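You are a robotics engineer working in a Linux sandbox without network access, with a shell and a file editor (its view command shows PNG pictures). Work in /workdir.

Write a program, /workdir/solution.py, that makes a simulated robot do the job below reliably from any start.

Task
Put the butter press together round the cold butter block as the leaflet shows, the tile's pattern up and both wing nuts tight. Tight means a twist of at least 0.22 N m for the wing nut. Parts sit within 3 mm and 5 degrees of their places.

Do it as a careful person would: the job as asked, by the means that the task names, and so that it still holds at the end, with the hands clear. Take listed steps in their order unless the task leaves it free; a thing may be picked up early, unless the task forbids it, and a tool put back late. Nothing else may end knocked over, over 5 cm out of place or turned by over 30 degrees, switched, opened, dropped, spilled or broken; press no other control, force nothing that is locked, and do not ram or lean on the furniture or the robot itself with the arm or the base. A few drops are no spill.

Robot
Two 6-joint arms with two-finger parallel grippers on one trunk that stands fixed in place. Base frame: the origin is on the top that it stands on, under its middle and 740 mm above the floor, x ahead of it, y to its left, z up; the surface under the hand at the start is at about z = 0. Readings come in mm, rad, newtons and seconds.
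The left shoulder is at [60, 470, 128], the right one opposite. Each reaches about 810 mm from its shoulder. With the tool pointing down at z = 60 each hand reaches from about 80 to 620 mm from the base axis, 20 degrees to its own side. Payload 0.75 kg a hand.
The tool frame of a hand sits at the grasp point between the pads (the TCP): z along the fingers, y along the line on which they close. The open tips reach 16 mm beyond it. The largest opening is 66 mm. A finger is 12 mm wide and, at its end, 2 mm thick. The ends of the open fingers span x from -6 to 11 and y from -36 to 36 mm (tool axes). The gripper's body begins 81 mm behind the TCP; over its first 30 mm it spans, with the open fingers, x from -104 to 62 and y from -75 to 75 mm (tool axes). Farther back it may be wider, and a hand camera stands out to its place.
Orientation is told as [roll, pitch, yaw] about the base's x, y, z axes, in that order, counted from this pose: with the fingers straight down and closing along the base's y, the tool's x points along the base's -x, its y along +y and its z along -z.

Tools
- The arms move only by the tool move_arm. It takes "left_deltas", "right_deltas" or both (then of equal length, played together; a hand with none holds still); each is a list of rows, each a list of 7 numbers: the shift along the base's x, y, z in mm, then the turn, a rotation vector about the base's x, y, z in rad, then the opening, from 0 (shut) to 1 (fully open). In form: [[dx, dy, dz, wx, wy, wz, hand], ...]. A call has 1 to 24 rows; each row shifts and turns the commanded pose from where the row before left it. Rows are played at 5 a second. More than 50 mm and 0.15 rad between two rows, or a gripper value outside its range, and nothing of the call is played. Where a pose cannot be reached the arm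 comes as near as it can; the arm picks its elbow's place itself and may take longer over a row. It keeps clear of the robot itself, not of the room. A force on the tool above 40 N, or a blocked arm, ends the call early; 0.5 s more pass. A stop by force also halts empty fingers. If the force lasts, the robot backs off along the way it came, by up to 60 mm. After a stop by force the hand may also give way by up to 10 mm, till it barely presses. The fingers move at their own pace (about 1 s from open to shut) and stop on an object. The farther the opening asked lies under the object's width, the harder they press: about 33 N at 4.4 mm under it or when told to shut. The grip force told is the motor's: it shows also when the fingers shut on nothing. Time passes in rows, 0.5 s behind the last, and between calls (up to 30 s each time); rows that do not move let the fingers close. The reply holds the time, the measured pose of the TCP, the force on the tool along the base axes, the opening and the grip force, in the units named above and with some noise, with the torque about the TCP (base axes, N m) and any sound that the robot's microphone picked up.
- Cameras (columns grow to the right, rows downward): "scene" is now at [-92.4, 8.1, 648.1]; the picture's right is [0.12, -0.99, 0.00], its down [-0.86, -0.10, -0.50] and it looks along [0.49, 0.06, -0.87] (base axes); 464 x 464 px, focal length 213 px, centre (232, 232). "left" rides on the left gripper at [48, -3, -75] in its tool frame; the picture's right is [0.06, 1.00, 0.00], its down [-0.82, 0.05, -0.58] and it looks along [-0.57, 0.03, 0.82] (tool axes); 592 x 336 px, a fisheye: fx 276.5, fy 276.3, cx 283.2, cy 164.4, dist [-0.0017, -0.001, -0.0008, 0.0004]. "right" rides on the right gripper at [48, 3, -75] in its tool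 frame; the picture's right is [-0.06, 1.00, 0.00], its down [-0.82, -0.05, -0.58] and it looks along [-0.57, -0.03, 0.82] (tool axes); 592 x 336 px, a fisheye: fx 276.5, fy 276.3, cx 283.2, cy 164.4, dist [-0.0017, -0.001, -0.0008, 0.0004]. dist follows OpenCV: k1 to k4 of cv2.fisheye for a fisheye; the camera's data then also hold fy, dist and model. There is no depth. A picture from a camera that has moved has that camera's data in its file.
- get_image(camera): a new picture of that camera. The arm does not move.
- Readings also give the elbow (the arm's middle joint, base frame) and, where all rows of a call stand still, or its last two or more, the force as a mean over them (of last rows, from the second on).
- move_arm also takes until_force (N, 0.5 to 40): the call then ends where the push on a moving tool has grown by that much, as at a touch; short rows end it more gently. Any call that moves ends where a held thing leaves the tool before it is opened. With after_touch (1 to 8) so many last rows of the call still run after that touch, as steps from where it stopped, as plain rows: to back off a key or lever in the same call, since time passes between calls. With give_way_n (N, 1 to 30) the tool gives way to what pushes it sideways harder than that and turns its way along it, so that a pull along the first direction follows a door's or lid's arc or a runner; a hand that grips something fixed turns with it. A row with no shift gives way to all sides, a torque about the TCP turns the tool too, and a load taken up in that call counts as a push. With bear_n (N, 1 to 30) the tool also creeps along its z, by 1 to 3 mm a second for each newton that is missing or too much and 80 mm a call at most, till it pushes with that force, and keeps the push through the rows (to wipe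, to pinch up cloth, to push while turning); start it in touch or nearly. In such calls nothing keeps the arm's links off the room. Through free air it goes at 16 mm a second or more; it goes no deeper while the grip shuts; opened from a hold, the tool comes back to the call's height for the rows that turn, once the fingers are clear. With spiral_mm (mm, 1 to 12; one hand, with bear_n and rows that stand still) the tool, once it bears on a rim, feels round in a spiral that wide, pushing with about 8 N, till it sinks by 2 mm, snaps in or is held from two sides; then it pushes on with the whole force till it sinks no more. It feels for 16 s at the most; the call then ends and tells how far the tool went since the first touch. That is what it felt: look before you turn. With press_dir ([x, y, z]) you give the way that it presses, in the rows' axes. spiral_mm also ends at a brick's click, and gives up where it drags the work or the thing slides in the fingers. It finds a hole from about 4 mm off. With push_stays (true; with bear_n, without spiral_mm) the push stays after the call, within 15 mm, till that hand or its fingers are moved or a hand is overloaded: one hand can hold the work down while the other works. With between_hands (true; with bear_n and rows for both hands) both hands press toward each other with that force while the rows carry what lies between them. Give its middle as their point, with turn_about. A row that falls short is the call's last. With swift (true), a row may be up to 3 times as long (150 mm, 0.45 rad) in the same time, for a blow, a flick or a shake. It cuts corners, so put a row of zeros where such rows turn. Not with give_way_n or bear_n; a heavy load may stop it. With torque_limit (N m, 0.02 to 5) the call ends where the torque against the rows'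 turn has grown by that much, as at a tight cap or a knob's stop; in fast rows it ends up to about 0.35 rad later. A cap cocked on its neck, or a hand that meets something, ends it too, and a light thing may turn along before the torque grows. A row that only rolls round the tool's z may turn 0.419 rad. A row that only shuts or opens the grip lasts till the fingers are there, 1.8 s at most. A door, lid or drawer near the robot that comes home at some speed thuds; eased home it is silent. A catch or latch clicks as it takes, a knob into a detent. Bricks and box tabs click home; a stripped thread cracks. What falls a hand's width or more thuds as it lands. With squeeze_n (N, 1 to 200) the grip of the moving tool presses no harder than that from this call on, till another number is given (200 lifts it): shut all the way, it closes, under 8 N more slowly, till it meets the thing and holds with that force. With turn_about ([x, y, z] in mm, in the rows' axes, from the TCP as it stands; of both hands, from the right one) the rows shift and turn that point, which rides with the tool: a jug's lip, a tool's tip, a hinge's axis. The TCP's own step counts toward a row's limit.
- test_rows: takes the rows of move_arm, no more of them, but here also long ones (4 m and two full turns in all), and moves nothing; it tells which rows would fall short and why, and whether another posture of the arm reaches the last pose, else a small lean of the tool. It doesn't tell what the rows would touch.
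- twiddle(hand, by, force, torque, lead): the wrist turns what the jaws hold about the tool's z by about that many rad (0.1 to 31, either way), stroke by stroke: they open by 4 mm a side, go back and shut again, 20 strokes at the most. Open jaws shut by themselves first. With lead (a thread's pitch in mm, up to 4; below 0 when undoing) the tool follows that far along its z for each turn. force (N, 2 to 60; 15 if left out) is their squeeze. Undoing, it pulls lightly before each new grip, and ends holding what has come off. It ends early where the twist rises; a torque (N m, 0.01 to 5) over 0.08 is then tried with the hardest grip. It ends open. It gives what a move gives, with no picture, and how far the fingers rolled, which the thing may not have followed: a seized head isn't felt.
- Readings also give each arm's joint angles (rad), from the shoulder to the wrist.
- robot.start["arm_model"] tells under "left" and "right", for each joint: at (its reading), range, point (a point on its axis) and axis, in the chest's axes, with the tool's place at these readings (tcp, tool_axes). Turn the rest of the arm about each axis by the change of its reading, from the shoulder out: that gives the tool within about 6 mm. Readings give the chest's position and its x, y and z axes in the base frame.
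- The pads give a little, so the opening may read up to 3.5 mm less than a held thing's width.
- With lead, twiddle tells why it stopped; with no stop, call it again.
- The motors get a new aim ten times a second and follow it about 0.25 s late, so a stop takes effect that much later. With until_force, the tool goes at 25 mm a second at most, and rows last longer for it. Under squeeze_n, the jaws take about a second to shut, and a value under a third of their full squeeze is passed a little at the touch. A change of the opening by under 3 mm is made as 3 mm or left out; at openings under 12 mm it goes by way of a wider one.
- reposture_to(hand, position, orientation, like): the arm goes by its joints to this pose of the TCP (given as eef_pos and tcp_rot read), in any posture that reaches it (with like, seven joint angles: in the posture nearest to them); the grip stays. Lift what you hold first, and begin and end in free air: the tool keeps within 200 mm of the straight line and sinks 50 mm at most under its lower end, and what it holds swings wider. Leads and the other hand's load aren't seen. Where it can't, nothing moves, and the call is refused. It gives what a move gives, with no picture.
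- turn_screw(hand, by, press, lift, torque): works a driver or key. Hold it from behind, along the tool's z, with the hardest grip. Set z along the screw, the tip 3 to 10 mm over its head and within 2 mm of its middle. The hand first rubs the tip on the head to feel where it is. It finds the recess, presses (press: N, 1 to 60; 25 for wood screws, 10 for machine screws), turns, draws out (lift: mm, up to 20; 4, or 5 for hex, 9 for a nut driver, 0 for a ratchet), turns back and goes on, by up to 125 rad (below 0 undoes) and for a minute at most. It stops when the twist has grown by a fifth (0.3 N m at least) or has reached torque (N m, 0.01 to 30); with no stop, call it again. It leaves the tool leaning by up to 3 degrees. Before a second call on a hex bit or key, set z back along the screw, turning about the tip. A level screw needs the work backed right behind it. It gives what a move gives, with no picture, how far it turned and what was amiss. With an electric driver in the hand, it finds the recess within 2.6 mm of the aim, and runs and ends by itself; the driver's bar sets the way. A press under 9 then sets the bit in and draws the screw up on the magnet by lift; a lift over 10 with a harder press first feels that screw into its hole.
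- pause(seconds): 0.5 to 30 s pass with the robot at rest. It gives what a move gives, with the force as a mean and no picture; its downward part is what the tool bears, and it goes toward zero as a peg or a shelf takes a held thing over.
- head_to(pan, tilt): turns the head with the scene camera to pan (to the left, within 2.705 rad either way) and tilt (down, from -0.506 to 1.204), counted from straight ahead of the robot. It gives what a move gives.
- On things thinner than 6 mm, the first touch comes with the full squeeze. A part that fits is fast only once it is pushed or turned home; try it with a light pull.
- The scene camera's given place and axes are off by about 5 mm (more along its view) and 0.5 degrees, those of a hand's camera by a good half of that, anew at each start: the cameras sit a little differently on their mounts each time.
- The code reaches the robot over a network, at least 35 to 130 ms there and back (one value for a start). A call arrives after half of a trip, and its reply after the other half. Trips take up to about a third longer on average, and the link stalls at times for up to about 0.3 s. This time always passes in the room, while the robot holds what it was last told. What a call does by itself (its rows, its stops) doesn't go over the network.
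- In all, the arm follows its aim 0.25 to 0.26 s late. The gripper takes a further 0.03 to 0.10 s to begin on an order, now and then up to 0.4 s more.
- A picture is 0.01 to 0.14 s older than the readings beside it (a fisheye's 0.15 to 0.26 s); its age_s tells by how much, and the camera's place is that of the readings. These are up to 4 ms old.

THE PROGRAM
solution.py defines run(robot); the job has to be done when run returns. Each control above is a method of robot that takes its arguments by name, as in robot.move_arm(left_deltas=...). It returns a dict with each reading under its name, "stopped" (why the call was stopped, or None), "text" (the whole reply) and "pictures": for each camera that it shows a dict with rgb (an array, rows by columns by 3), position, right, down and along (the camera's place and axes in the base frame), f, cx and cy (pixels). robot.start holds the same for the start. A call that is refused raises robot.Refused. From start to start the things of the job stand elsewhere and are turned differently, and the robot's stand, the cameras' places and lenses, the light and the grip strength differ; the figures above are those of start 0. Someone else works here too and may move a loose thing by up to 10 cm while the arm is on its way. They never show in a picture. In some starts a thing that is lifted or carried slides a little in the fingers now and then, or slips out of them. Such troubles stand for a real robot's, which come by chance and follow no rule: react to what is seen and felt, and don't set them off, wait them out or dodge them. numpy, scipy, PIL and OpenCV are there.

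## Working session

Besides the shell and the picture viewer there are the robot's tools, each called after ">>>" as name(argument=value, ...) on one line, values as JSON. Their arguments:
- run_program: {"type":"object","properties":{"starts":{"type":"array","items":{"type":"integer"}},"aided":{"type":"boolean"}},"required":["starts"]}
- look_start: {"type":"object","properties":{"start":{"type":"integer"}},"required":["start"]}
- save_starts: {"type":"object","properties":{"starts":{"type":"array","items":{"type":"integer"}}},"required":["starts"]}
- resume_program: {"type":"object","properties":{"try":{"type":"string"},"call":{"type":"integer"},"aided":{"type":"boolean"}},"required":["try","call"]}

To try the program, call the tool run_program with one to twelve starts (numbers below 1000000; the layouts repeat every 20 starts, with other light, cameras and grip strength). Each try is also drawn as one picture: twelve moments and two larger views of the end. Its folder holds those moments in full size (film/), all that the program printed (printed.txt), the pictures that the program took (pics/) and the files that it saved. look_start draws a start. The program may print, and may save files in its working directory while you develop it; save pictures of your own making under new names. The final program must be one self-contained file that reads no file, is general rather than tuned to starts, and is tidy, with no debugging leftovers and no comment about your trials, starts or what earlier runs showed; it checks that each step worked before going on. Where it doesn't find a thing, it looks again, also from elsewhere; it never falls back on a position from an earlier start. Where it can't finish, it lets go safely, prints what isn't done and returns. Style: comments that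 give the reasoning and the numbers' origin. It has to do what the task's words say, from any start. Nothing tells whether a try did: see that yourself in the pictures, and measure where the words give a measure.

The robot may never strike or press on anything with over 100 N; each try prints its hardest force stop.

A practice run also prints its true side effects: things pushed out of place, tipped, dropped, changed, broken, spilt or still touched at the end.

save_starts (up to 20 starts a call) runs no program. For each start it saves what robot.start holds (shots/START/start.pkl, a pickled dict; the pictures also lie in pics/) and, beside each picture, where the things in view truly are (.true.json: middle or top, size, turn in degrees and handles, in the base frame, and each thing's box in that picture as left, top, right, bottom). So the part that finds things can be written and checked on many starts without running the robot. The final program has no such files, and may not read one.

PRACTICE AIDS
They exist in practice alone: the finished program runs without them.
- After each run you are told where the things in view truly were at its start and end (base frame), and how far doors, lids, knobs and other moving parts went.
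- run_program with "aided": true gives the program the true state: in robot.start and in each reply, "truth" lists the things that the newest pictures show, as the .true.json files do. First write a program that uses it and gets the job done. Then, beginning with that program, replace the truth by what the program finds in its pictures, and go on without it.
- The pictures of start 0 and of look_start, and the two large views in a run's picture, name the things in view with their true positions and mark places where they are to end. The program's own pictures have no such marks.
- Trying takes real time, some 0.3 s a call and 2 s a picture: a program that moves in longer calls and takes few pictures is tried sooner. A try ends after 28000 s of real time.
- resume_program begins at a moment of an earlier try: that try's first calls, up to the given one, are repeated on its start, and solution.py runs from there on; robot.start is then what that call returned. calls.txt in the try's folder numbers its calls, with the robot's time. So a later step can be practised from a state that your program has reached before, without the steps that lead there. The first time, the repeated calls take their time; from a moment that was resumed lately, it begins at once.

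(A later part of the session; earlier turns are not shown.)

```bash
cd /workdir && ls -la . dev
```

```text
.:
total 48
drwxr-xr-x  8 agent agent 4096 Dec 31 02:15 .
drwxr-xr-x 22 root  root  4096 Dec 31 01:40 ..
drwxr-xr-x  3 agent agent 4096 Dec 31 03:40 dev
-rw-r--r--  1 agent agent 1020 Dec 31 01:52 mont.py
drwxr-xr-x  2 agent agent 4096 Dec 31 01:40 pics
-rw-r--r--  1 agent agent  887 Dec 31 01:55 pm.py
drwxr-xr-x 36 agent agent 4096 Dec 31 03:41 runs
drwxr-xr-x 22 agent agent 4096 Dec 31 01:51 shots
-rw-r--r--  1 agent agent  283 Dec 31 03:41 solution.py
drwxr-xr-x  3 agent agent 4096 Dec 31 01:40 start0
drwxr-xr-x  2 agent agent 4096 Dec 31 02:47 v

dev:
total 204
drwxr-xr-x 3 agent agent  4096 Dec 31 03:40 .
drwxr-xr-x 8 agent agent  4096 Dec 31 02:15 ..
drwxr-xr-x 2 agent agent  4096 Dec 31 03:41 __pycache__
-rw-r--r-- 1 agent agent  1969 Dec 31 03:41 aid.py
-rw-r--r-- 1 agent agent  2039 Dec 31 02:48 bun.py
-rw-r--r-- 1 agent agent  3503 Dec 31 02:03 dlib.py
-rw-r--r-- 1 agent agent  1945 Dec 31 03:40 dv.py
-rw-r--r-- 1 agent agent  2871 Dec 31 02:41 ex.py
-rw-r--r-- 1 agent agent  6697 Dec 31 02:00 fit0.py
-rw-r--r-- 1 agent agent  2560 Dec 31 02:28 harness.py
-rw-r--r-- 1 agent agent   588 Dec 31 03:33 mv.py
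-rw-r--r-- 1 agent agent  6335 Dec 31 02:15 p1_arm.py
-rw-r--r-- 1 agent agent 13187 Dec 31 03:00 p2_vision.py
-rw-r--r-- 1 agent agent  3544 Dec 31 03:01 p3_parts.py
-rw-r--r-- 1 agent agent  6367 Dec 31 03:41 p4_hand.py
-rw-r--r-- 1 agent agent 11524 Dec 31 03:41 p6_job.py
-rw-r--r-- 1 agent agent   442 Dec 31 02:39 pv.py
-rw-r--r-- 1 agent agent   568 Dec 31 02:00 t1.py
-rw-r--r-- 1 agent agent  1260 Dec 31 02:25 t10.py
-rw-r--r-- 1 agent agent  1064 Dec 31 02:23 t11.py
-rw-r--r-- 1 agent agent   375 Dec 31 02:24 t12.py
-rw-r--r-- 1 agent agent  1443 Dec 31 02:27 t13.py
-rw-r--r-- 1 agent agent   608 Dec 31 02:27 t14.py
-rw-r--r-- 1 agent agent   529 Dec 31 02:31 t15.py
-rw-r--r-- 1 agent agent  1556 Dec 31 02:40 t16.py
-rw-r--r-- 1 agent agent   841 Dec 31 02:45 t17.py
-rw-r--r-- 1 agent agent  1268 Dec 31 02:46 t18.py
-rw-r--r-- 1 agent agent  1730 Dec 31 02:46 t19.py
-rw-r--r-- 1 agent agent  1326 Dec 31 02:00 t2.py
-rw-r--r-- 1 agent agent  1420 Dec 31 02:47 t20.py
-rw-r--r-- 1 agent agent  1942 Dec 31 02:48 t21.py
-rw-r--r-- 1 agent agent   736 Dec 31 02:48 t22.py
-rw-r--r-- 1 agent agent  1263 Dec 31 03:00 t23.py
-rw-r--r-- 1 agent agent  1644 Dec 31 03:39 t24.py
-rw-r--r-- 1 agent agent   459 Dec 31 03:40 t25.py
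-rw-r--r-- 1 agent agent  1763 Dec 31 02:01 t3.py
-rw-r--r-- 1 agent agent  1229 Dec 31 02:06 t4.py
-rw-r--r-- 1 agent agent  3405 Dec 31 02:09 t5.py
-rw-r--r-- 1 agent agent   735 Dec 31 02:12 t6.py
-rw-r--r-- 1 agent agent   488 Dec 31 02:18 t7.py
-rw-r--r-- 1 agent agent   891 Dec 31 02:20 t8.py
-rw-r--r-- 1 agent agent  2747 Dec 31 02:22 t9.py
-rw-r--r-- 1 agent agent  1790 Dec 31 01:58 vis0.py
```

```bash
cd /workdir && cat dev/p1_arm.py dev/p3_parts.py
```

```text
import cv2
import numpy as np
from scipy.optimize import least_squares
from scipy.spatial.transform import Rotation

# ---------------------------------------------------------------------------
# Poses: 4 x 4 matrices, in mm and rad
# ---------------------------------------------------------------------------


def pose(rotation=np.eye(3), place=(0, 0, 0)):
    result = np.eye(4)
    result[:3, :3], result[:3, 3] = rotation, place
    return result


def shift(x=0, y=0, z=0):
    return pose(place=(x, y, z))


def turn(x=0, y=0, z=0):
    """The turn by a rotation vector."""
    return pose(cv2.Rodrigues(np.array([x, y, z], float))[0])


def nudge(step):
    """The pose for six numbers: a rotation vector and a shift."""
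    return shift(*step[3:]) @ turn(*step[:3])


def six(p):
    """The inverse of nudge."""
    return np.r_[Rotation.from_matrix(p[:3, :3]).as_rotvec(), p[:3, 3]]


def inv(p):
    return pose(p[:3, :3].T, -p[:3, :3].T @ p[:3, 3])


def apply(p, points):
    return np.asarray(points, float) @ p[:3, :3].T + p[:3, 3]


def heading(p):
    return np.arctan2(p[1, 0], p[0, 0])


def slope(p):
    """The angle between a pose's z and the vertical."""
    return np.arccos(np.clip(p[2, 2], -1, 1))


def distance(a, b):
    return np.linalg.norm(a[:3, 3] - b[:3, 3])


def between(a, b, share):
    step = six(inv(a) @ b)
    return a @ nudge(share * step)


def pointing_down(yaw=0, lean=0):
    """The tool's turn when it faces along yaw, its fingers leaning ahead."""
    return turn(z=yaw) @ turn(y=np.pi - lean)


# ---------------------------------------------------------------------------
# The arms
# ---------------------------------------------------------------------------

# Link lengths and joint ranges as in robot.start["arm_model"]. Here the
# shoulder and elbow angles count from the upright and the straight arm.
UPPER_ARM, FOREARM, WRIST_TO_TCP = 305.9, 300.0, 200.0
JOINT_LOW = np.array([-3.0, -1.55, 0.22, -2.0, 0.25, -2.98])
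JOINT_HIGH = np.array([3.0, 1.38, 2.85, 2.0, 2.12, 2.98])
FULL_OPENING = 66.0
# A joint stays where it is while its command is within about 0.01 rad (the
# shoulder) or 0.006 rad (the others). These steps cross that band both ways.
TAKE_UP = np.array([0.020, 0.030, 0.016, 0.020, 0.020, 0.025])


class Arm:
    """One arm. Poses given to it and by it are true ones, as far as its joint
    offsets are known; `aim` is the command, in the robot's own terms."""

    def __init__(self, robot, side):
        self.robot, self.side = robot, side
        self.reply = robot.start
        model = robot.start["arm_model"][side]
        self.shoulder = np.add(model["point"][1], robot.start["chest position"])
        self.offsets = np.zeros(6)
        self.aim = self.read()
        self.opening = FULL_OPENING

    def forward(self, q):
        upper = turn(z=q[0]) @ turn(y=q[1])
        fore = upper @ turn(y=q[2])
        tool = fore @ turn(z=q[3]) @ turn(y=q[4]) @ turn(z=q[5])
        tool[:3, 3] = (self.shoulder + UPPER_ARM * upper[:3, 2]
                       + FOREARM * fore[:3, 2] + WRIST_TO_TCP * tool[:3, 2])
        return tool

    def stretch(self, tool):
        """The distance from the shoulder to the wrist."""
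        return np.linalg.norm(apply(tool, (0, 0, -WRIST_TO_TCP)) - self.shoulder)

    def joints(self, tool):
        """Joint angles for a pose; out of reach, those of the straight arm."""
        x, y, z = apply(tool, (0, 0, -WRIST_TO_TCP)) - self.shoulder
        cosine = (x * x + y * y + z * z - UPPER_ARM ** 2 - FOREARM ** 2) / (2 * UPPER_ARM * FOREARM)
        elbow = np.arccos(np.clip(cosine, -1, 1))
        swing = np.arctan2(y, x)
        lift = np.arctan2(np.hypot(x, y), z) - np.arctan2(
            FOREARM * np.sin(elbow), UPPER_ARM + FOREARM * np.cos(elbow))
        wrist = (turn(z=swing) @ turn(y=lift + elbow))[:3, :3].T @ tool[:3, :3]
        return np.array([swing, lift, elbow, np.arctan2(wrist[1, 2], wrist[0, 2]),
                         np.arccos(np.clip(wrist[2, 2], -1, 1)), np.arctan2(wrist[2, 1], -wrist[2, 0])])

    def reaches(self, tool):
        q = self.joints(tool) - self.offsets
        return bool(np.all(q > JOINT_LOW) and np.all(q < JOINT_HIGH))

    def read(self):
        roll_pitch_yaw = self.reply[self.side + "_tcp_rot"]
        return pose(Rotation.from_euler("xyz", roll_pitch_yaw).as_matrix(),
                    self.reply[self.side + "_eef_pos"]) @ pointing_down()

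    def true(self, read):
        return self.forward(self.joints(read) + self.offsets)

    def command(self, tool):
        return self.forward(self.joints(tool) - self.offsets)

    @property
    def tool(self):
        return self.true(self.read())

    @property
    def width(self):
        return self.reply[self.side + "_gripper_width"]

    @property
    def force(self):
        return np.array(self.reply[self.side + "_wrist_force"])

    def play(self, aims, opening=None, still=0, pace=40.0, **options):
        """Runs through commanded poses, at most `pace` mm a row, and then
        stands still for some rows. Tells why it was stopped, if it was."""
        if opening is not None:
            self.opening = float(np.clip(opening, 0, FULL_OPENING))
        rows, last = [], self.aim
        for aim in aims:
            spin = six(aim @ inv(last))[:3]
            step = np.r_[aim[:3, 3] - last[:3, 3], spin]
            count = int(max(distance(aim, last) / pace, np.linalg.norm(spin) / 0.14)) + 1
            rows += [step / count] * count
            last = aim
        rows += [np.zeros(6)] * still
        rows = [[*map(float, row), self.opening / FULL_OPENING] for row in rows]
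        self.aim = last
        for first in range(0, len(rows), 24):
            self.reply = self.robot.move_arm(**{self.side + "_deltas": rows[first:first + 24]}, **options)
            if self.reply["stopped"]:
                self.aim = self.read()
                break
        return self.reply["stopped"]

    def swing(self, start, goal):
        """Poses from one to another with all joints moving evenly, which
        stays within reach and within the joints' ranges."""
        a, b = self.joints(start), self.joints(goal)
        count = int(np.max(np.abs(b - a) / [0.06, 0.06, 0.08, 0.12, 0.12, 0.12])) + 1
        return [self.forward(a + (b - a) * (i + 1) / count) for i in range(count)]
from p2_vision import *  # DEV

# ---------------------------------------------------------------------------
# The parts. Sizes in mm, measured in the hand cameras' pictures. Each part's
# origin is under its middle, with x along its length and z up.
# ---------------------------------------------------------------------------

BOTH = (-1, 1)
BASE_TOP, FLOOR, ROD_TOP = 30.0, 22.0, 136.5
ROD_X, SLOT_Y, NOTCH_X, HOLE_X, HOLE_Y = 100.0, 34.0, 56.0, 28.0, 48.0


def box(half_x, half_y, low, high, x=0.0, y=0.0):
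    return [(x - half_x, low), (x + half_x, low), (x + half_x, high), (x - half_x, high)], y - half_y, y + half_y


BASE = Shape([box(125, 68, 3, BASE_TOP)],
             rounds=[(i * ROD_X, 0, 3.8, BASE_TOP, ROD_TOP) for i in BOTH],
             cuts=[box(49.5, 25.3, FLOOR, BASE_TOP)] + [box(78.5, 6.45, FLOOR, BASE_TOP, y=i * SLOT_Y) for i in BOTH],
             bores=[(i * HOLE_X, j * HOLE_Y, 4.8, 14, BASE_TOP) for i in BOTH for j in BOTH], spacing=4)
# The tile's twelve printed ovals, as short tangents, fix its pose better than
# its pale outline does, and they show only while the pattern is up.
TILE = Shape([box(48.3, 24.6, 0.5, 20)], lines=[
    [(i * x + 4.1 * np.cos(a + da), j * 7.5 + 4.9 * np.sin(a + da), 20) for da in (-0.12, 0.12)]
    for i in BOTH for j in BOTH for x in (12.5, 22.5, 32.5) for a in np.arange(6) * np.pi / 3])
BUTTER = Shape([box(45.1, 23.3, 0.5, 33.3)])
LONG_BOARD = Shape([box(77.9, 6, 0, 64)], cuts=[box(6.5, 6, 36, 64, x=i * NOTCH_X) for i in BOTH])
END_BOARD = Shape([box(53.8, 6, 0, 56)], cuts=[box(6.6, 6, 0, 28.8, x=i * SLOT_Y) for i in BOTH])
PEG = Shape(rounds=[(0, 0, 4.4, 0, 16), (0, 0, 7, 16, 62)], spacing=2)
BAR = Shape([box(48, 26.4, 0.5, 15.7), box(117.9, 16, 15.7, 30)], bores=[(i * ROD_X, 0, 4.8, 15.7, 30) for i in BOTH])
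COLLAR = Shape(rounds=[(0, 0, 13, 0, 12)], bores=[(0, 0, 4.5, 0, 12)], spacing=1.5)
WING = np.array([(7, 2.6), (16.6, 5.3), (22, 13.4), (21, 24), (14, 25), (7, 13)])
NUT = Shape([(WING, -1.5, 1.5), (WING[::-1] * (-1, 1), -1.5, 1.5)], rounds=[(0, 0, 8.6, 0, 12)],
            bores=[(0, 0, 4.2, 0, 12)], spacing=1.5)

# A finger in the tool's axes, with y counted outward from its pad: the tip's
# near and far corner, and points far up the outer and the inner edge.
FINGER = np.array([[8.82, 0.34, 17.4], [-0.98, -0.11, 16.2], [18.38, 23.88, -32.6], [-20.82, 5.53, -37.39]])


def finger(points, side, width):
    return (np.asarray(points, float) + (0, width / 2, 0)) * (1, side, 1)


def finger_edges(width):
    lines = []
    for side in BOTH:
        near, far, outer, inner = finger(FINGER, side, width)
        for a, b, first, last in ((near, outer, 0.04, 0.88), (near, far, 0.12, 0.88), (far, inner, 0.04, 1)):
            lines.append((a + first * (b - a), a + last * (b - a)))
    return Shape(lines=lines, spacing=1.5)


def mask_fingers(picture, tool, width):
    """Takes the fingers out of a picture's free part: the blade, and the boss
    and carrier behind it, which fill the picture's lower corners."""
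    blade = [*FINGER, (-30, 9, -62), (-30, 40, -66), (20, 4, -48)]
    boss = [(25.5, 0, -42), (25.5, 29, -42), (25.5, 29, -56), (25.5, 0, -56), (20, 29, -36), (20, 0, -36),
            (-5, 4, -66), (0, 70, -68), (20, 50, -62)]
    for side in BOTH:
        for corners in (blade, boss):
            corners = finger(corners, side, width)
            along = corners[:, None] + np.linspace(0, 1, 5)[:, None, None, None] * (corners - corners[:, None])
            picture.free = picture.cover(apply(tool, along.reshape(-1, 3)))
```

```bash
cd /workdir && cat dev/p4_hand.py dev/p6_job.py
```

```text
from p3_parts import *  # DEV

# ---------------------------------------------------------------------------
# A hand: its camera, its calibration and its moves
# ---------------------------------------------------------------------------

# How far the joints' true angles may lie from their readings (one sigma).
OFFSET_DOUBT = np.array([0.015, 0.012, 0.012, 0.06, 0.03, 0.05])
VERBOSE = False  # DEV
ANY_POSE = np.array([0.1, 0.1, 0.1, 9, 9, 9])
CLEAR_HEIGHT = ROD_TOP + 30


class Hand(Arm):
    def __init__(self, robot, side):
        super().__init__(robot, side)
        data = robot.start["pictures"][side]
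        left, _, right = np.linalg.svd(np.transpose([data["right"], data["down"], data["along"]]))
        self.mount = inv(self.read()) @ pose(left @ right, data["position"])
        self.held = None
        self.grip = np.eye(4)

    def snap(self):
        picture = Picture(self.robot.get_image(camera=self.side)["pictures"][self.side])
        picture.read, picture.width = self.read(), self.width
        return picture

    def look(self):
        picture = self.snap()
        mask_fingers(picture, inv(self.mount), picture.width)
        picture.hand, picture.camera = self, self.camera(picture)
        return picture

    def hold(self, grip):
        """Notes how the load sits. The pads centre it and square it up, so
        only its shifts along them and its turn between them are taken."""
        _, pitch, _, x, _, z = six(self.held.grip @ grip)
        self.grip = inv(self.held.grip) @ nudge([0, pitch, 0, x, 0, z])

    def camera(self, picture):
        return self.true(picture.read) @ self.mount

    def find_mount(self, pictures):
        """Finds where the camera sits from the open fingers in its pictures.
        In the mean of several, only the fingers stay sharp."""
        mean = Picture(dict(pictures[0].data, rgb=np.mean([p.rgb for p in pictures], 0)))
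        tool, score, _ = mean.search(finger_edges(pictures[0].width), inv(self.mount), [0.005] * 3 + [3] * 3)
        if score > 0.6:
            self.mount = inv(tool)
        for picture in pictures:
            mask_fingers(picture, inv(self.mount), picture.width)

    def calibrate(self, groups):
        """Finds the joint offsets under which things that lie flat are seen
        flat, at their height, and in the same place from every side. A group
        is one thing's height and its sightings: (picture, pose, information)."""
        noise = np.diag(np.square([0.002] * 3 + [0.4] * 3))
        groups = [(height, self.camera(seen[0][0]) @ seen[0][1],
                   [(self.joints(picture.read), self.mount @ place,
                     np.linalg.cholesky(np.linalg.inv(np.linalg.inv(told + 1e-3 * np.eye(6)) + noise)).T)
                    for picture, place, told in seen]) for height, seen in groups if seen]

        def misses(x):
            result = [x[:6] / OFFSET_DOUBT]
            for (height, first, seen), (dx, dy, dz, spin) in zip(groups, x[6:].reshape(-1, 4)):
                flat = shift(first[0, 3] + dx, first[1, 3] + dy, height + dz) @ turn(z=heading(first) + spin)
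                result += [[dz]] + [weight @ six(inv(self.forward(q + x[:6]) @ place) @ flat) for q, place, weight in seen]
            return np.concatenate(result)

        start = np.r_[self.offsets, np.zeros(4 * len(groups))]
        scale = np.r_[OFFSET_DOUBT, [10, 10, 1, 0.03] * len(groups)]
        self.offsets = least_squares(misses, start, x_scale=scale, loss="soft_l1", f_scale=2, max_nfev=30).x[:6]

    def within_reach(self, aim):
        """A commanded pose, leaned outward about the TCP as far as the arm needs."""
        out = aim[:2, 3] - self.shoulder[:2]
        axis = np.array([out[1], -out[0], 0]) / np.linalg.norm(out)
        for lean in np.arange(0, 1.0, 0.02):
            leaned = pose((turn(*lean * axis) @ aim)[:3, :3], aim[:3, 3])
            if self.stretch(leaned) < 592 and self.joints(leaned)[4] < JOINT_HIGH[4]:
                return leaned
        return aim

    def line(self, start, goal):
        count = int(distance(start, goal) / 30) + 1
        return [self.within_reach(between(start, goal, (i + 1) / count)) for i in range(count)]

    def raised(self, aim):
        """A commanded pose, lifted till fingers and load clear everything on the table."""
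        points = [(0, 0, 17)] if self.held is None else apply(self.grip, self.held.shape.points)
        lowest = apply(self.true(aim), points)[:, 2].min()
        return shift(z=max(CLEAR_HEIGHT - lowest, 0)) @ aim

    def travel(self, goal, opening=None):
        """Goes up, across and down to a pose."""
        start, goal = self.aim, self.command(goal)
        up, down = self.line(start, self.raised(start)), self.line(goal, self.raised(goal))
        path = up + self.swing(up[-1], down[-1]) + down[-2::-1] + [self.within_reach(goal)]
        return self.play(path, opening, still=2)

    def settle(self, goal, opening=None, rise=10.0, within=0.3, tries=4):
        """Comes to a pose precisely. Friction holds each joint short of its
        command, so every try backs off and lets all joints arrive from the
        side that they keep on the way down; what is missing is added. Arrivals
        scatter by about 0.5 mm, so a small miss is only half believed."""
        goal = self.command(goal)
        q = self.joints(goal)
        way = np.where(self.joints(shift(z=-10) @ goal) - q < -0.001, -1, 1)
        back = shift(z=rise) @ self.forward(q - way * TAKE_UP)
        foot = shift(z=17) if self.held is None else self.grip @ shift(z=self.held.foot)
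        for _ in range(tries):
            stopped = self.play([back, back] + [between(back, goal, share) for share in (0.55, 0.85, 1)], opening, still=2)
            miss = six(inv(goal @ foot) @ self.read() @ foot)
            size = np.linalg.norm(miss * [30, 30, 60, 1, 1, 0.3])
            self.aim = between(goal, self.read(), 1 if stopped or size > 2 else 0.5)
            if VERBOSE: print("   settle", (miss * [1e3, 1e3, 1e3, 1, 1, 1]).round(2))  # DEV
            if stopped or size < within:
                break
        return stopped

    def slide(self, step, opening=None, pace=10.0, still=2, **options):
        """Shifts the command by a step in the robot's axes."""
        return self.play(self.line(self.aim, shift(*step) @ self.aim), opening, still, pace, **options)
from p4_hand import *  # DEV
from types import SimpleNamespace  # DEV
import harness  # DEV
np.set_printoptions(precision=2, suppress=True, linewidth=170)  # DEV
def mm(p): return (six(p) * [1e3, 1e3, 1e3, 1, 1, 1]).round(1)  # DEV
def log(*a): print(*a)  # DEV


PRESS, SWEEP, PACE, BENCH = 2.0, 6.0, 1.5, 5
def DEBUG(*a): pass  # DEV


def flat(p):
    return shift(*p[:2, 3]) @ turn(z=heading(p))


def tips(x=0, y=0, z=0, yaw=0, lean=0):
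    """The tool's pose with the middle of its fingertips at a point."""
    return shift(x, y, z) @ pointing_down(yaw, lean) @ shift(x=-4, z=-17)


class Kind:
    def __init__(self, name, shape, side, grip, width, opening, seats, entry, foot=0, turns=2, squeeze=200, clear=None, aside=0, own_eye=False):
        self.name, self.shape, self.side, self.grip, self.width, self.opening = name, shape, side, grip, width, opening
        self.clear, self.aside, self.own_eye = clear or entry + 5, aside, own_eye
        self.seats, self.entry, self.foot, self.turns, self.squeeze = seats, entry, foot, turns, squeeze


ACROSS = turn(z=np.pi / 2)
KINDS = {
    "tile": Kind("pattern tile", TILE, "right", tips(z=10.5, lean=0.19), 50, 66, [shift(z=FLOOR)], 8, own_eye=True),
    "butter": Kind("cold butter block", BUTTER, "right", tips(z=14, lean=0.1), 48, 66, [shift(z=42)], 0, squeeze=8),
    "long": Kind("long side board", LONG_BOARD, "left", tips(z=53), 12, 30, [shift(0, i * SLOT_Y, FLOOR) for i in BOTH], 8, clear=60, aside=1.5),
    "end": Kind("short end board", END_BOARD, "left", tips(z=46), 12, 30, [shift(i * NOTCH_X, 0, BASE_TOP) @ ACROSS for i in BOTH], 56),
    "peg": Kind("red peg", PEG, "left", tips(z=50), 14, 30, [shift(i * HOLE_X, j * HOLE_Y, 14) for j in BOTH for i in BOTH], 16, turns=8, clear=77, aside=1.5),
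    "bar": Kind("plunger bar", BAR, "right", tips(z=18.5), 32, 54, [shift(z=76)], 45, foot=15.7),
    "collar": Kind("spacer collar", COLLAR, "right", tips(z=3), 26, 46, [shift(i * ROD_X, 0, 106) for i in BOTH], 30.5, turns=8),
    "nut": Kind("wing nut", NUT, "right", tips(x=-2, z=3), 18, 40, [shift(i * ROD_X, 0, 118) for i in BOTH], 18.5),
}


class Job:
    def __init__(self, robot):
        self.robot = robot
        self.hands = {side: Hand(robot, side) for side in ("right", "left")}
        self.loose, self.placed = [], []

    def park(self, hand):
        hand.travel(shift(260, 450 * np.sign(hand.shoulder[1]), 260) @ pointing_down())

    def strain(self, hand, tool):
        """How awkward a pose is for an arm."""
        q = hand.joints(tool)
        return 100 * (not hand.reaches(tool)) + max(hand.stretch(tool) - 560, 0) / 10 + 0.3 * q[5] ** 2 + q[3] ** 2

    def other(self, hand):
        return self.hands["left" if hand.side == "right" else "right"]

    def load(self, hand):
        """The pose of what a hand holds, counted from the base."""
        return inv(hand.base) @ hand.tool @ hand.grip

    def sight(self, picture, shape, place, doubt, tries=4, but=None):
        """Fits a shape in a picture, near a pose in the room."""
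        seen, base = inv(picture.camera), inv(picture.camera) @ picture.hand.base
        picture.others = [(part.kind.shape, base @ part.seat) for part in self.placed if part is not but]
        picture.others += [(hand.held.shape, base @ self.load(hand)) for hand in self.hands.values()
                           if hand.held and hand is not but]
        if shape is not BASE:
            picture.others.append((BASE, base))
        found, score, told = picture.search(shape, seen @ place, doubt, tries)
        if score < 0.6:
            wider = picture.search(shape, seen @ place, np.multiply(doubt, [1, 1, 3, 4, 4, 1]), 8)[0]
            found, score, told = max((found, score, told), picture.search(shape, wider, doubt), key=lambda fit: fit[1])
        return picture.camera @ found, score

    def watch(self, hand):
        """Brings a hand to where it sees the press from the side, obliquely."""
        toward = -np.sign(hand.shoulder[1]) * 0.95
        hand.travel(flat(hand.base) @ turn(z=toward) @ tips(x=-185, z=60, lean=0.7), FULL_OPENING)
        hand.slide((0, 0, 0))
        self.see_base(hand, [0.01, 0.01, 0.01, 4, 4, 3])

    def see_base(self, hand, doubt=(0.006, 0.006, 0.008, 2, 2, 1.5)):
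        picture = hand.look()
        base, score = self.sight(picture, BASE, hand.base, doubt)
        log(" base", hand.side[0], round(score, 2), mm(inv(hand.base) @ base))
        assert score > 0.45
        hand.base = base
        DEBUG(self, picture, BASE, base)  # DEV
        return picture

    def pick(self, hand, part):
        kind = part.kind
        part.place = min((part.place @ turn(z=2 * np.pi * i / kind.turns) for i in range(kind.turns)),
                         key=lambda place: self.strain(hand, place @ kind.grip))
        length = kind.shape.points[:, 0].max()
        hand.travel(shift(z=60) @ part.place @ shift(x=min(35 - length, 0)) @ kind.grip, FULL_OPENING)
        old = part.place
        part.place, score = self.sight(hand.look(), kind.shape, part.place, [0.05, 0.05, 0.03, 3, 3, 2], 8)
        log(" far", round(score, 2), mm(inv(old) @ part.place), round(slope(part.place), 3))
        if slope(part.place) < 0.04:
            part.place = shift(z=part.place[2, 3]) @ flat(part.place)
        hand.settle(shift(z=22) @ part.place @ kind.grip, min(kind.opening + 10, FULL_OPENING), within=1.5, tries=3)
        old = part.place
        part.place, score = self.sight(hand.look(), kind.shape, part.place, [0.003, 0.003, 0.01, 1, 1, 0.7])
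        log(" near", round(score, 2), mm(inv(old) @ part.place), round(slope(part.place), 3))
        hand.play(hand.line(hand.aim, hand.command(part.place @ kind.grip)), kind.opening, pace=8, still=2)
        hand.play([], 0, still=8, squeeze_n=kind.squeeze)
        log(" shut", hand.width, hand.reply[hand.side + "_grip_force"], mm(inv(part.place @ kind.grip) @ hand.tool))
        hand.held = kind
        hand.hold(inv(hand.tool) @ part.place)
        stopped = hand.slide((0, 0, 45), pace=8, still=0)

    def measure(self, hand):
        """Sees where the base is, and how the load sits in the fingers."""
        picture = self.see_base(hand)
        if not hand.held.own_eye:
            picture = self.see_base(self.other(hand))
        base = picture.hand.base
        found, score = self.sight(picture, hand.held.shape, base @ self.load(hand), [0.006, 0.04, 0.006, 2, 0.3, 2], but=hand)
        DEBUG(self, picture, hand.held.shape, found)  # DEV
        grip = inv(hand.tool) @ hand.base @ inv(base) @ found
        log(" held", round(score, 2), mm(inv(hand.grip) @ grip), mm(hand.held.grip @ grip))
        hand.hold(grip)

    def over(self, hand, seat):
        """The load's pose, counted from its seat."""
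        return inv(seat) @ self.load(hand)

    def feel_in(self, hand, seat):
        """Presses the load lightly on the rim and sweeps it to and fro till it sinks."""
        kind = hand.held
        height = lambda: self.over(hand, seat)[2, 3] - kind.entry
        options = dict(bear_n=PRESS, press_dir=[0, 0, -1])
        hand.play([], still=4, **options)
        log(" press", mm(self.over(hand, seat)), hand.force)
        for angle in np.pi * np.array([0.5, 0, 0.25, 0.75, 0.5, 0]):
            if height() < -6:
                break
            way = SWEEP * (hand.base @ seat @ turn(z=angle))[:3, 0]
            middle = hand.aim
            hand.play([shift(*way) @ middle, shift(*-way) @ middle, middle], pace=PACE, still=1, **options)
            log(" sweep", mm(self.over(hand, seat)), hand.force)
        hand.aim = hand.read()
        return height() < -6

    def put(self, hand, part, seat):
        kind = part.kind
        aside = shift(y=kind.aside * np.sign(seat[1, 3]))
        seat = min((seat @ turn(z=2 * np.pi * i / kind.turns) for i in range(kind.turns)),
                   key=lambda place: self.strain(hand, hand.base @ place @ inv(hand.grip)))
        at = lambda rise: hand.base @ aside @ seat @ shift(z=rise) @ inv(hand.grip)
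        hand.travel(at(kind.clear + 15))
        for attempt in range(BENCH):
            hand.settle(at(kind.clear + 3), within=2, tries=2)
            self.measure(hand)
            hand.settle(at(kind.clear), within=0.8, tries=4)
            if kind.clear > kind.entry + 10:
                hand.play([hand.command(at(kind.entry + 2))], pace=8, still=2)
            log(" hover", mm(self.over(hand, seat)))
            done = self.feel_in(hand, seat)
            self.measure(hand)
            log(" ->", done, mm(self.over(hand, seat)))
            if done and BENCH != 7:
                break
            hand.slide((0, 0, kind.clear + 8 - self.over(hand, seat)[2, 3]), still=0)
        else:
            raise RuntimeError("no way in")
        self.release(hand, part, seat)

    def release(self, hand, part, seat):
        kind = part.kind
        hand.play([], min(kind.width + 6, FULL_OPENING), still=5)
        hand.held = None
        hand.slide((0, 0, 18), pace=4, still=0)
        hand.slide((0, 0, 45), FULL_OPENING, still=4)
        part.seat = seat
        self.placed.append(part)
        picture = self.see_base(hand)
        found, score = self.sight(picture, kind.shape, hand.base @ seat, [0.02, 0.02, 0.02, 1.5, 1.5, 3], but=part)
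        log(" placed", round(score, 2), mm(inv(hand.base @ seat) @ found))

    def fit_part(self, key, index=0):
        kind = KINDS[key]
        hand = self.hands[kind.side]
        part = next(part for part in self.loose if part.kind.name == kind.name)
        part.kind = kind
        log("==", key, index, "call", self.robot.n)
        self.pick(hand, part)
        self.loose.remove(part)
        self.put(hand, part, kind.seats[index])

    def drag_base(self, hand, goal):
        grip = tips(z=23, lean=0.19)
        flip = min((turn(z=a) for a in (0, np.pi)), key=lambda f: sum(self.strain(hand, b @ f @ grip) for b in (hand.base, goal)))
        grip = flip @ grip
        hand.travel(shift(z=45) @ hand.base @ grip, 62)
        self.see_base(hand)
        hand.settle(shift(z=14) @ hand.base @ grip, within=1, tries=3)
        hand.play([hand.command(shift(z=-1.5) @ hand.base @ grip)], pace=5, still=2)
        log(" at grip", mm(inv(hand.base @ grip) @ hand.tool), hand.force)
        hand.play([], 0, still=6, squeeze_n=200)
        log(" shut", hand.width, hand.force)
        hand.aim = hand.read()
        start, grip = hand.base, inv(hand.base) @ hand.tool
        count = int(max(distance(start, goal) / 12, abs(heading(inv(start) @ goal)) / 0.09)) + 1
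        lead = np.zeros(4)
        for step in range(count + 3):
            wanted = between(start, goal, min(1, (step + 1) / count))
            lead[2] += np.clip(0.4 * (hand.force[2] + 5), -3, 4)
            hand.play([hand.command(shift(*lead[:3]) @ wanted @ turn(z=lead[3]) @ grip)], pace=8, still=1)
            now = hand.tool @ inv(grip)
            lead += 0.6 * np.r_[wanted[:2, 3] - now[:2, 3], 0, heading(inv(now) @ wanted)]
            log(" drag", mm(inv(wanted) @ now), lead, hand.force, hand.width)
            if hand.width < 50:
                break
        hand.base = flat(now)
        hand.play([hand.command(shift(z=3) @ hand.base @ grip)], pace=10, still=2)
        hand.play([], 62, still=4)
        hand.slide((0, 0, 60), FULL_OPENING, pace=8)
        hand.base, score = self.sight(hand.look(), BASE, hand.base, [0.01, 0.01, 0.04, 5, 5, 1.5])
        log(" base now", round(score, 2), mm(hand.base), mm(inv(flat(now)) @ hand.base))
        assert score > 0.6
```

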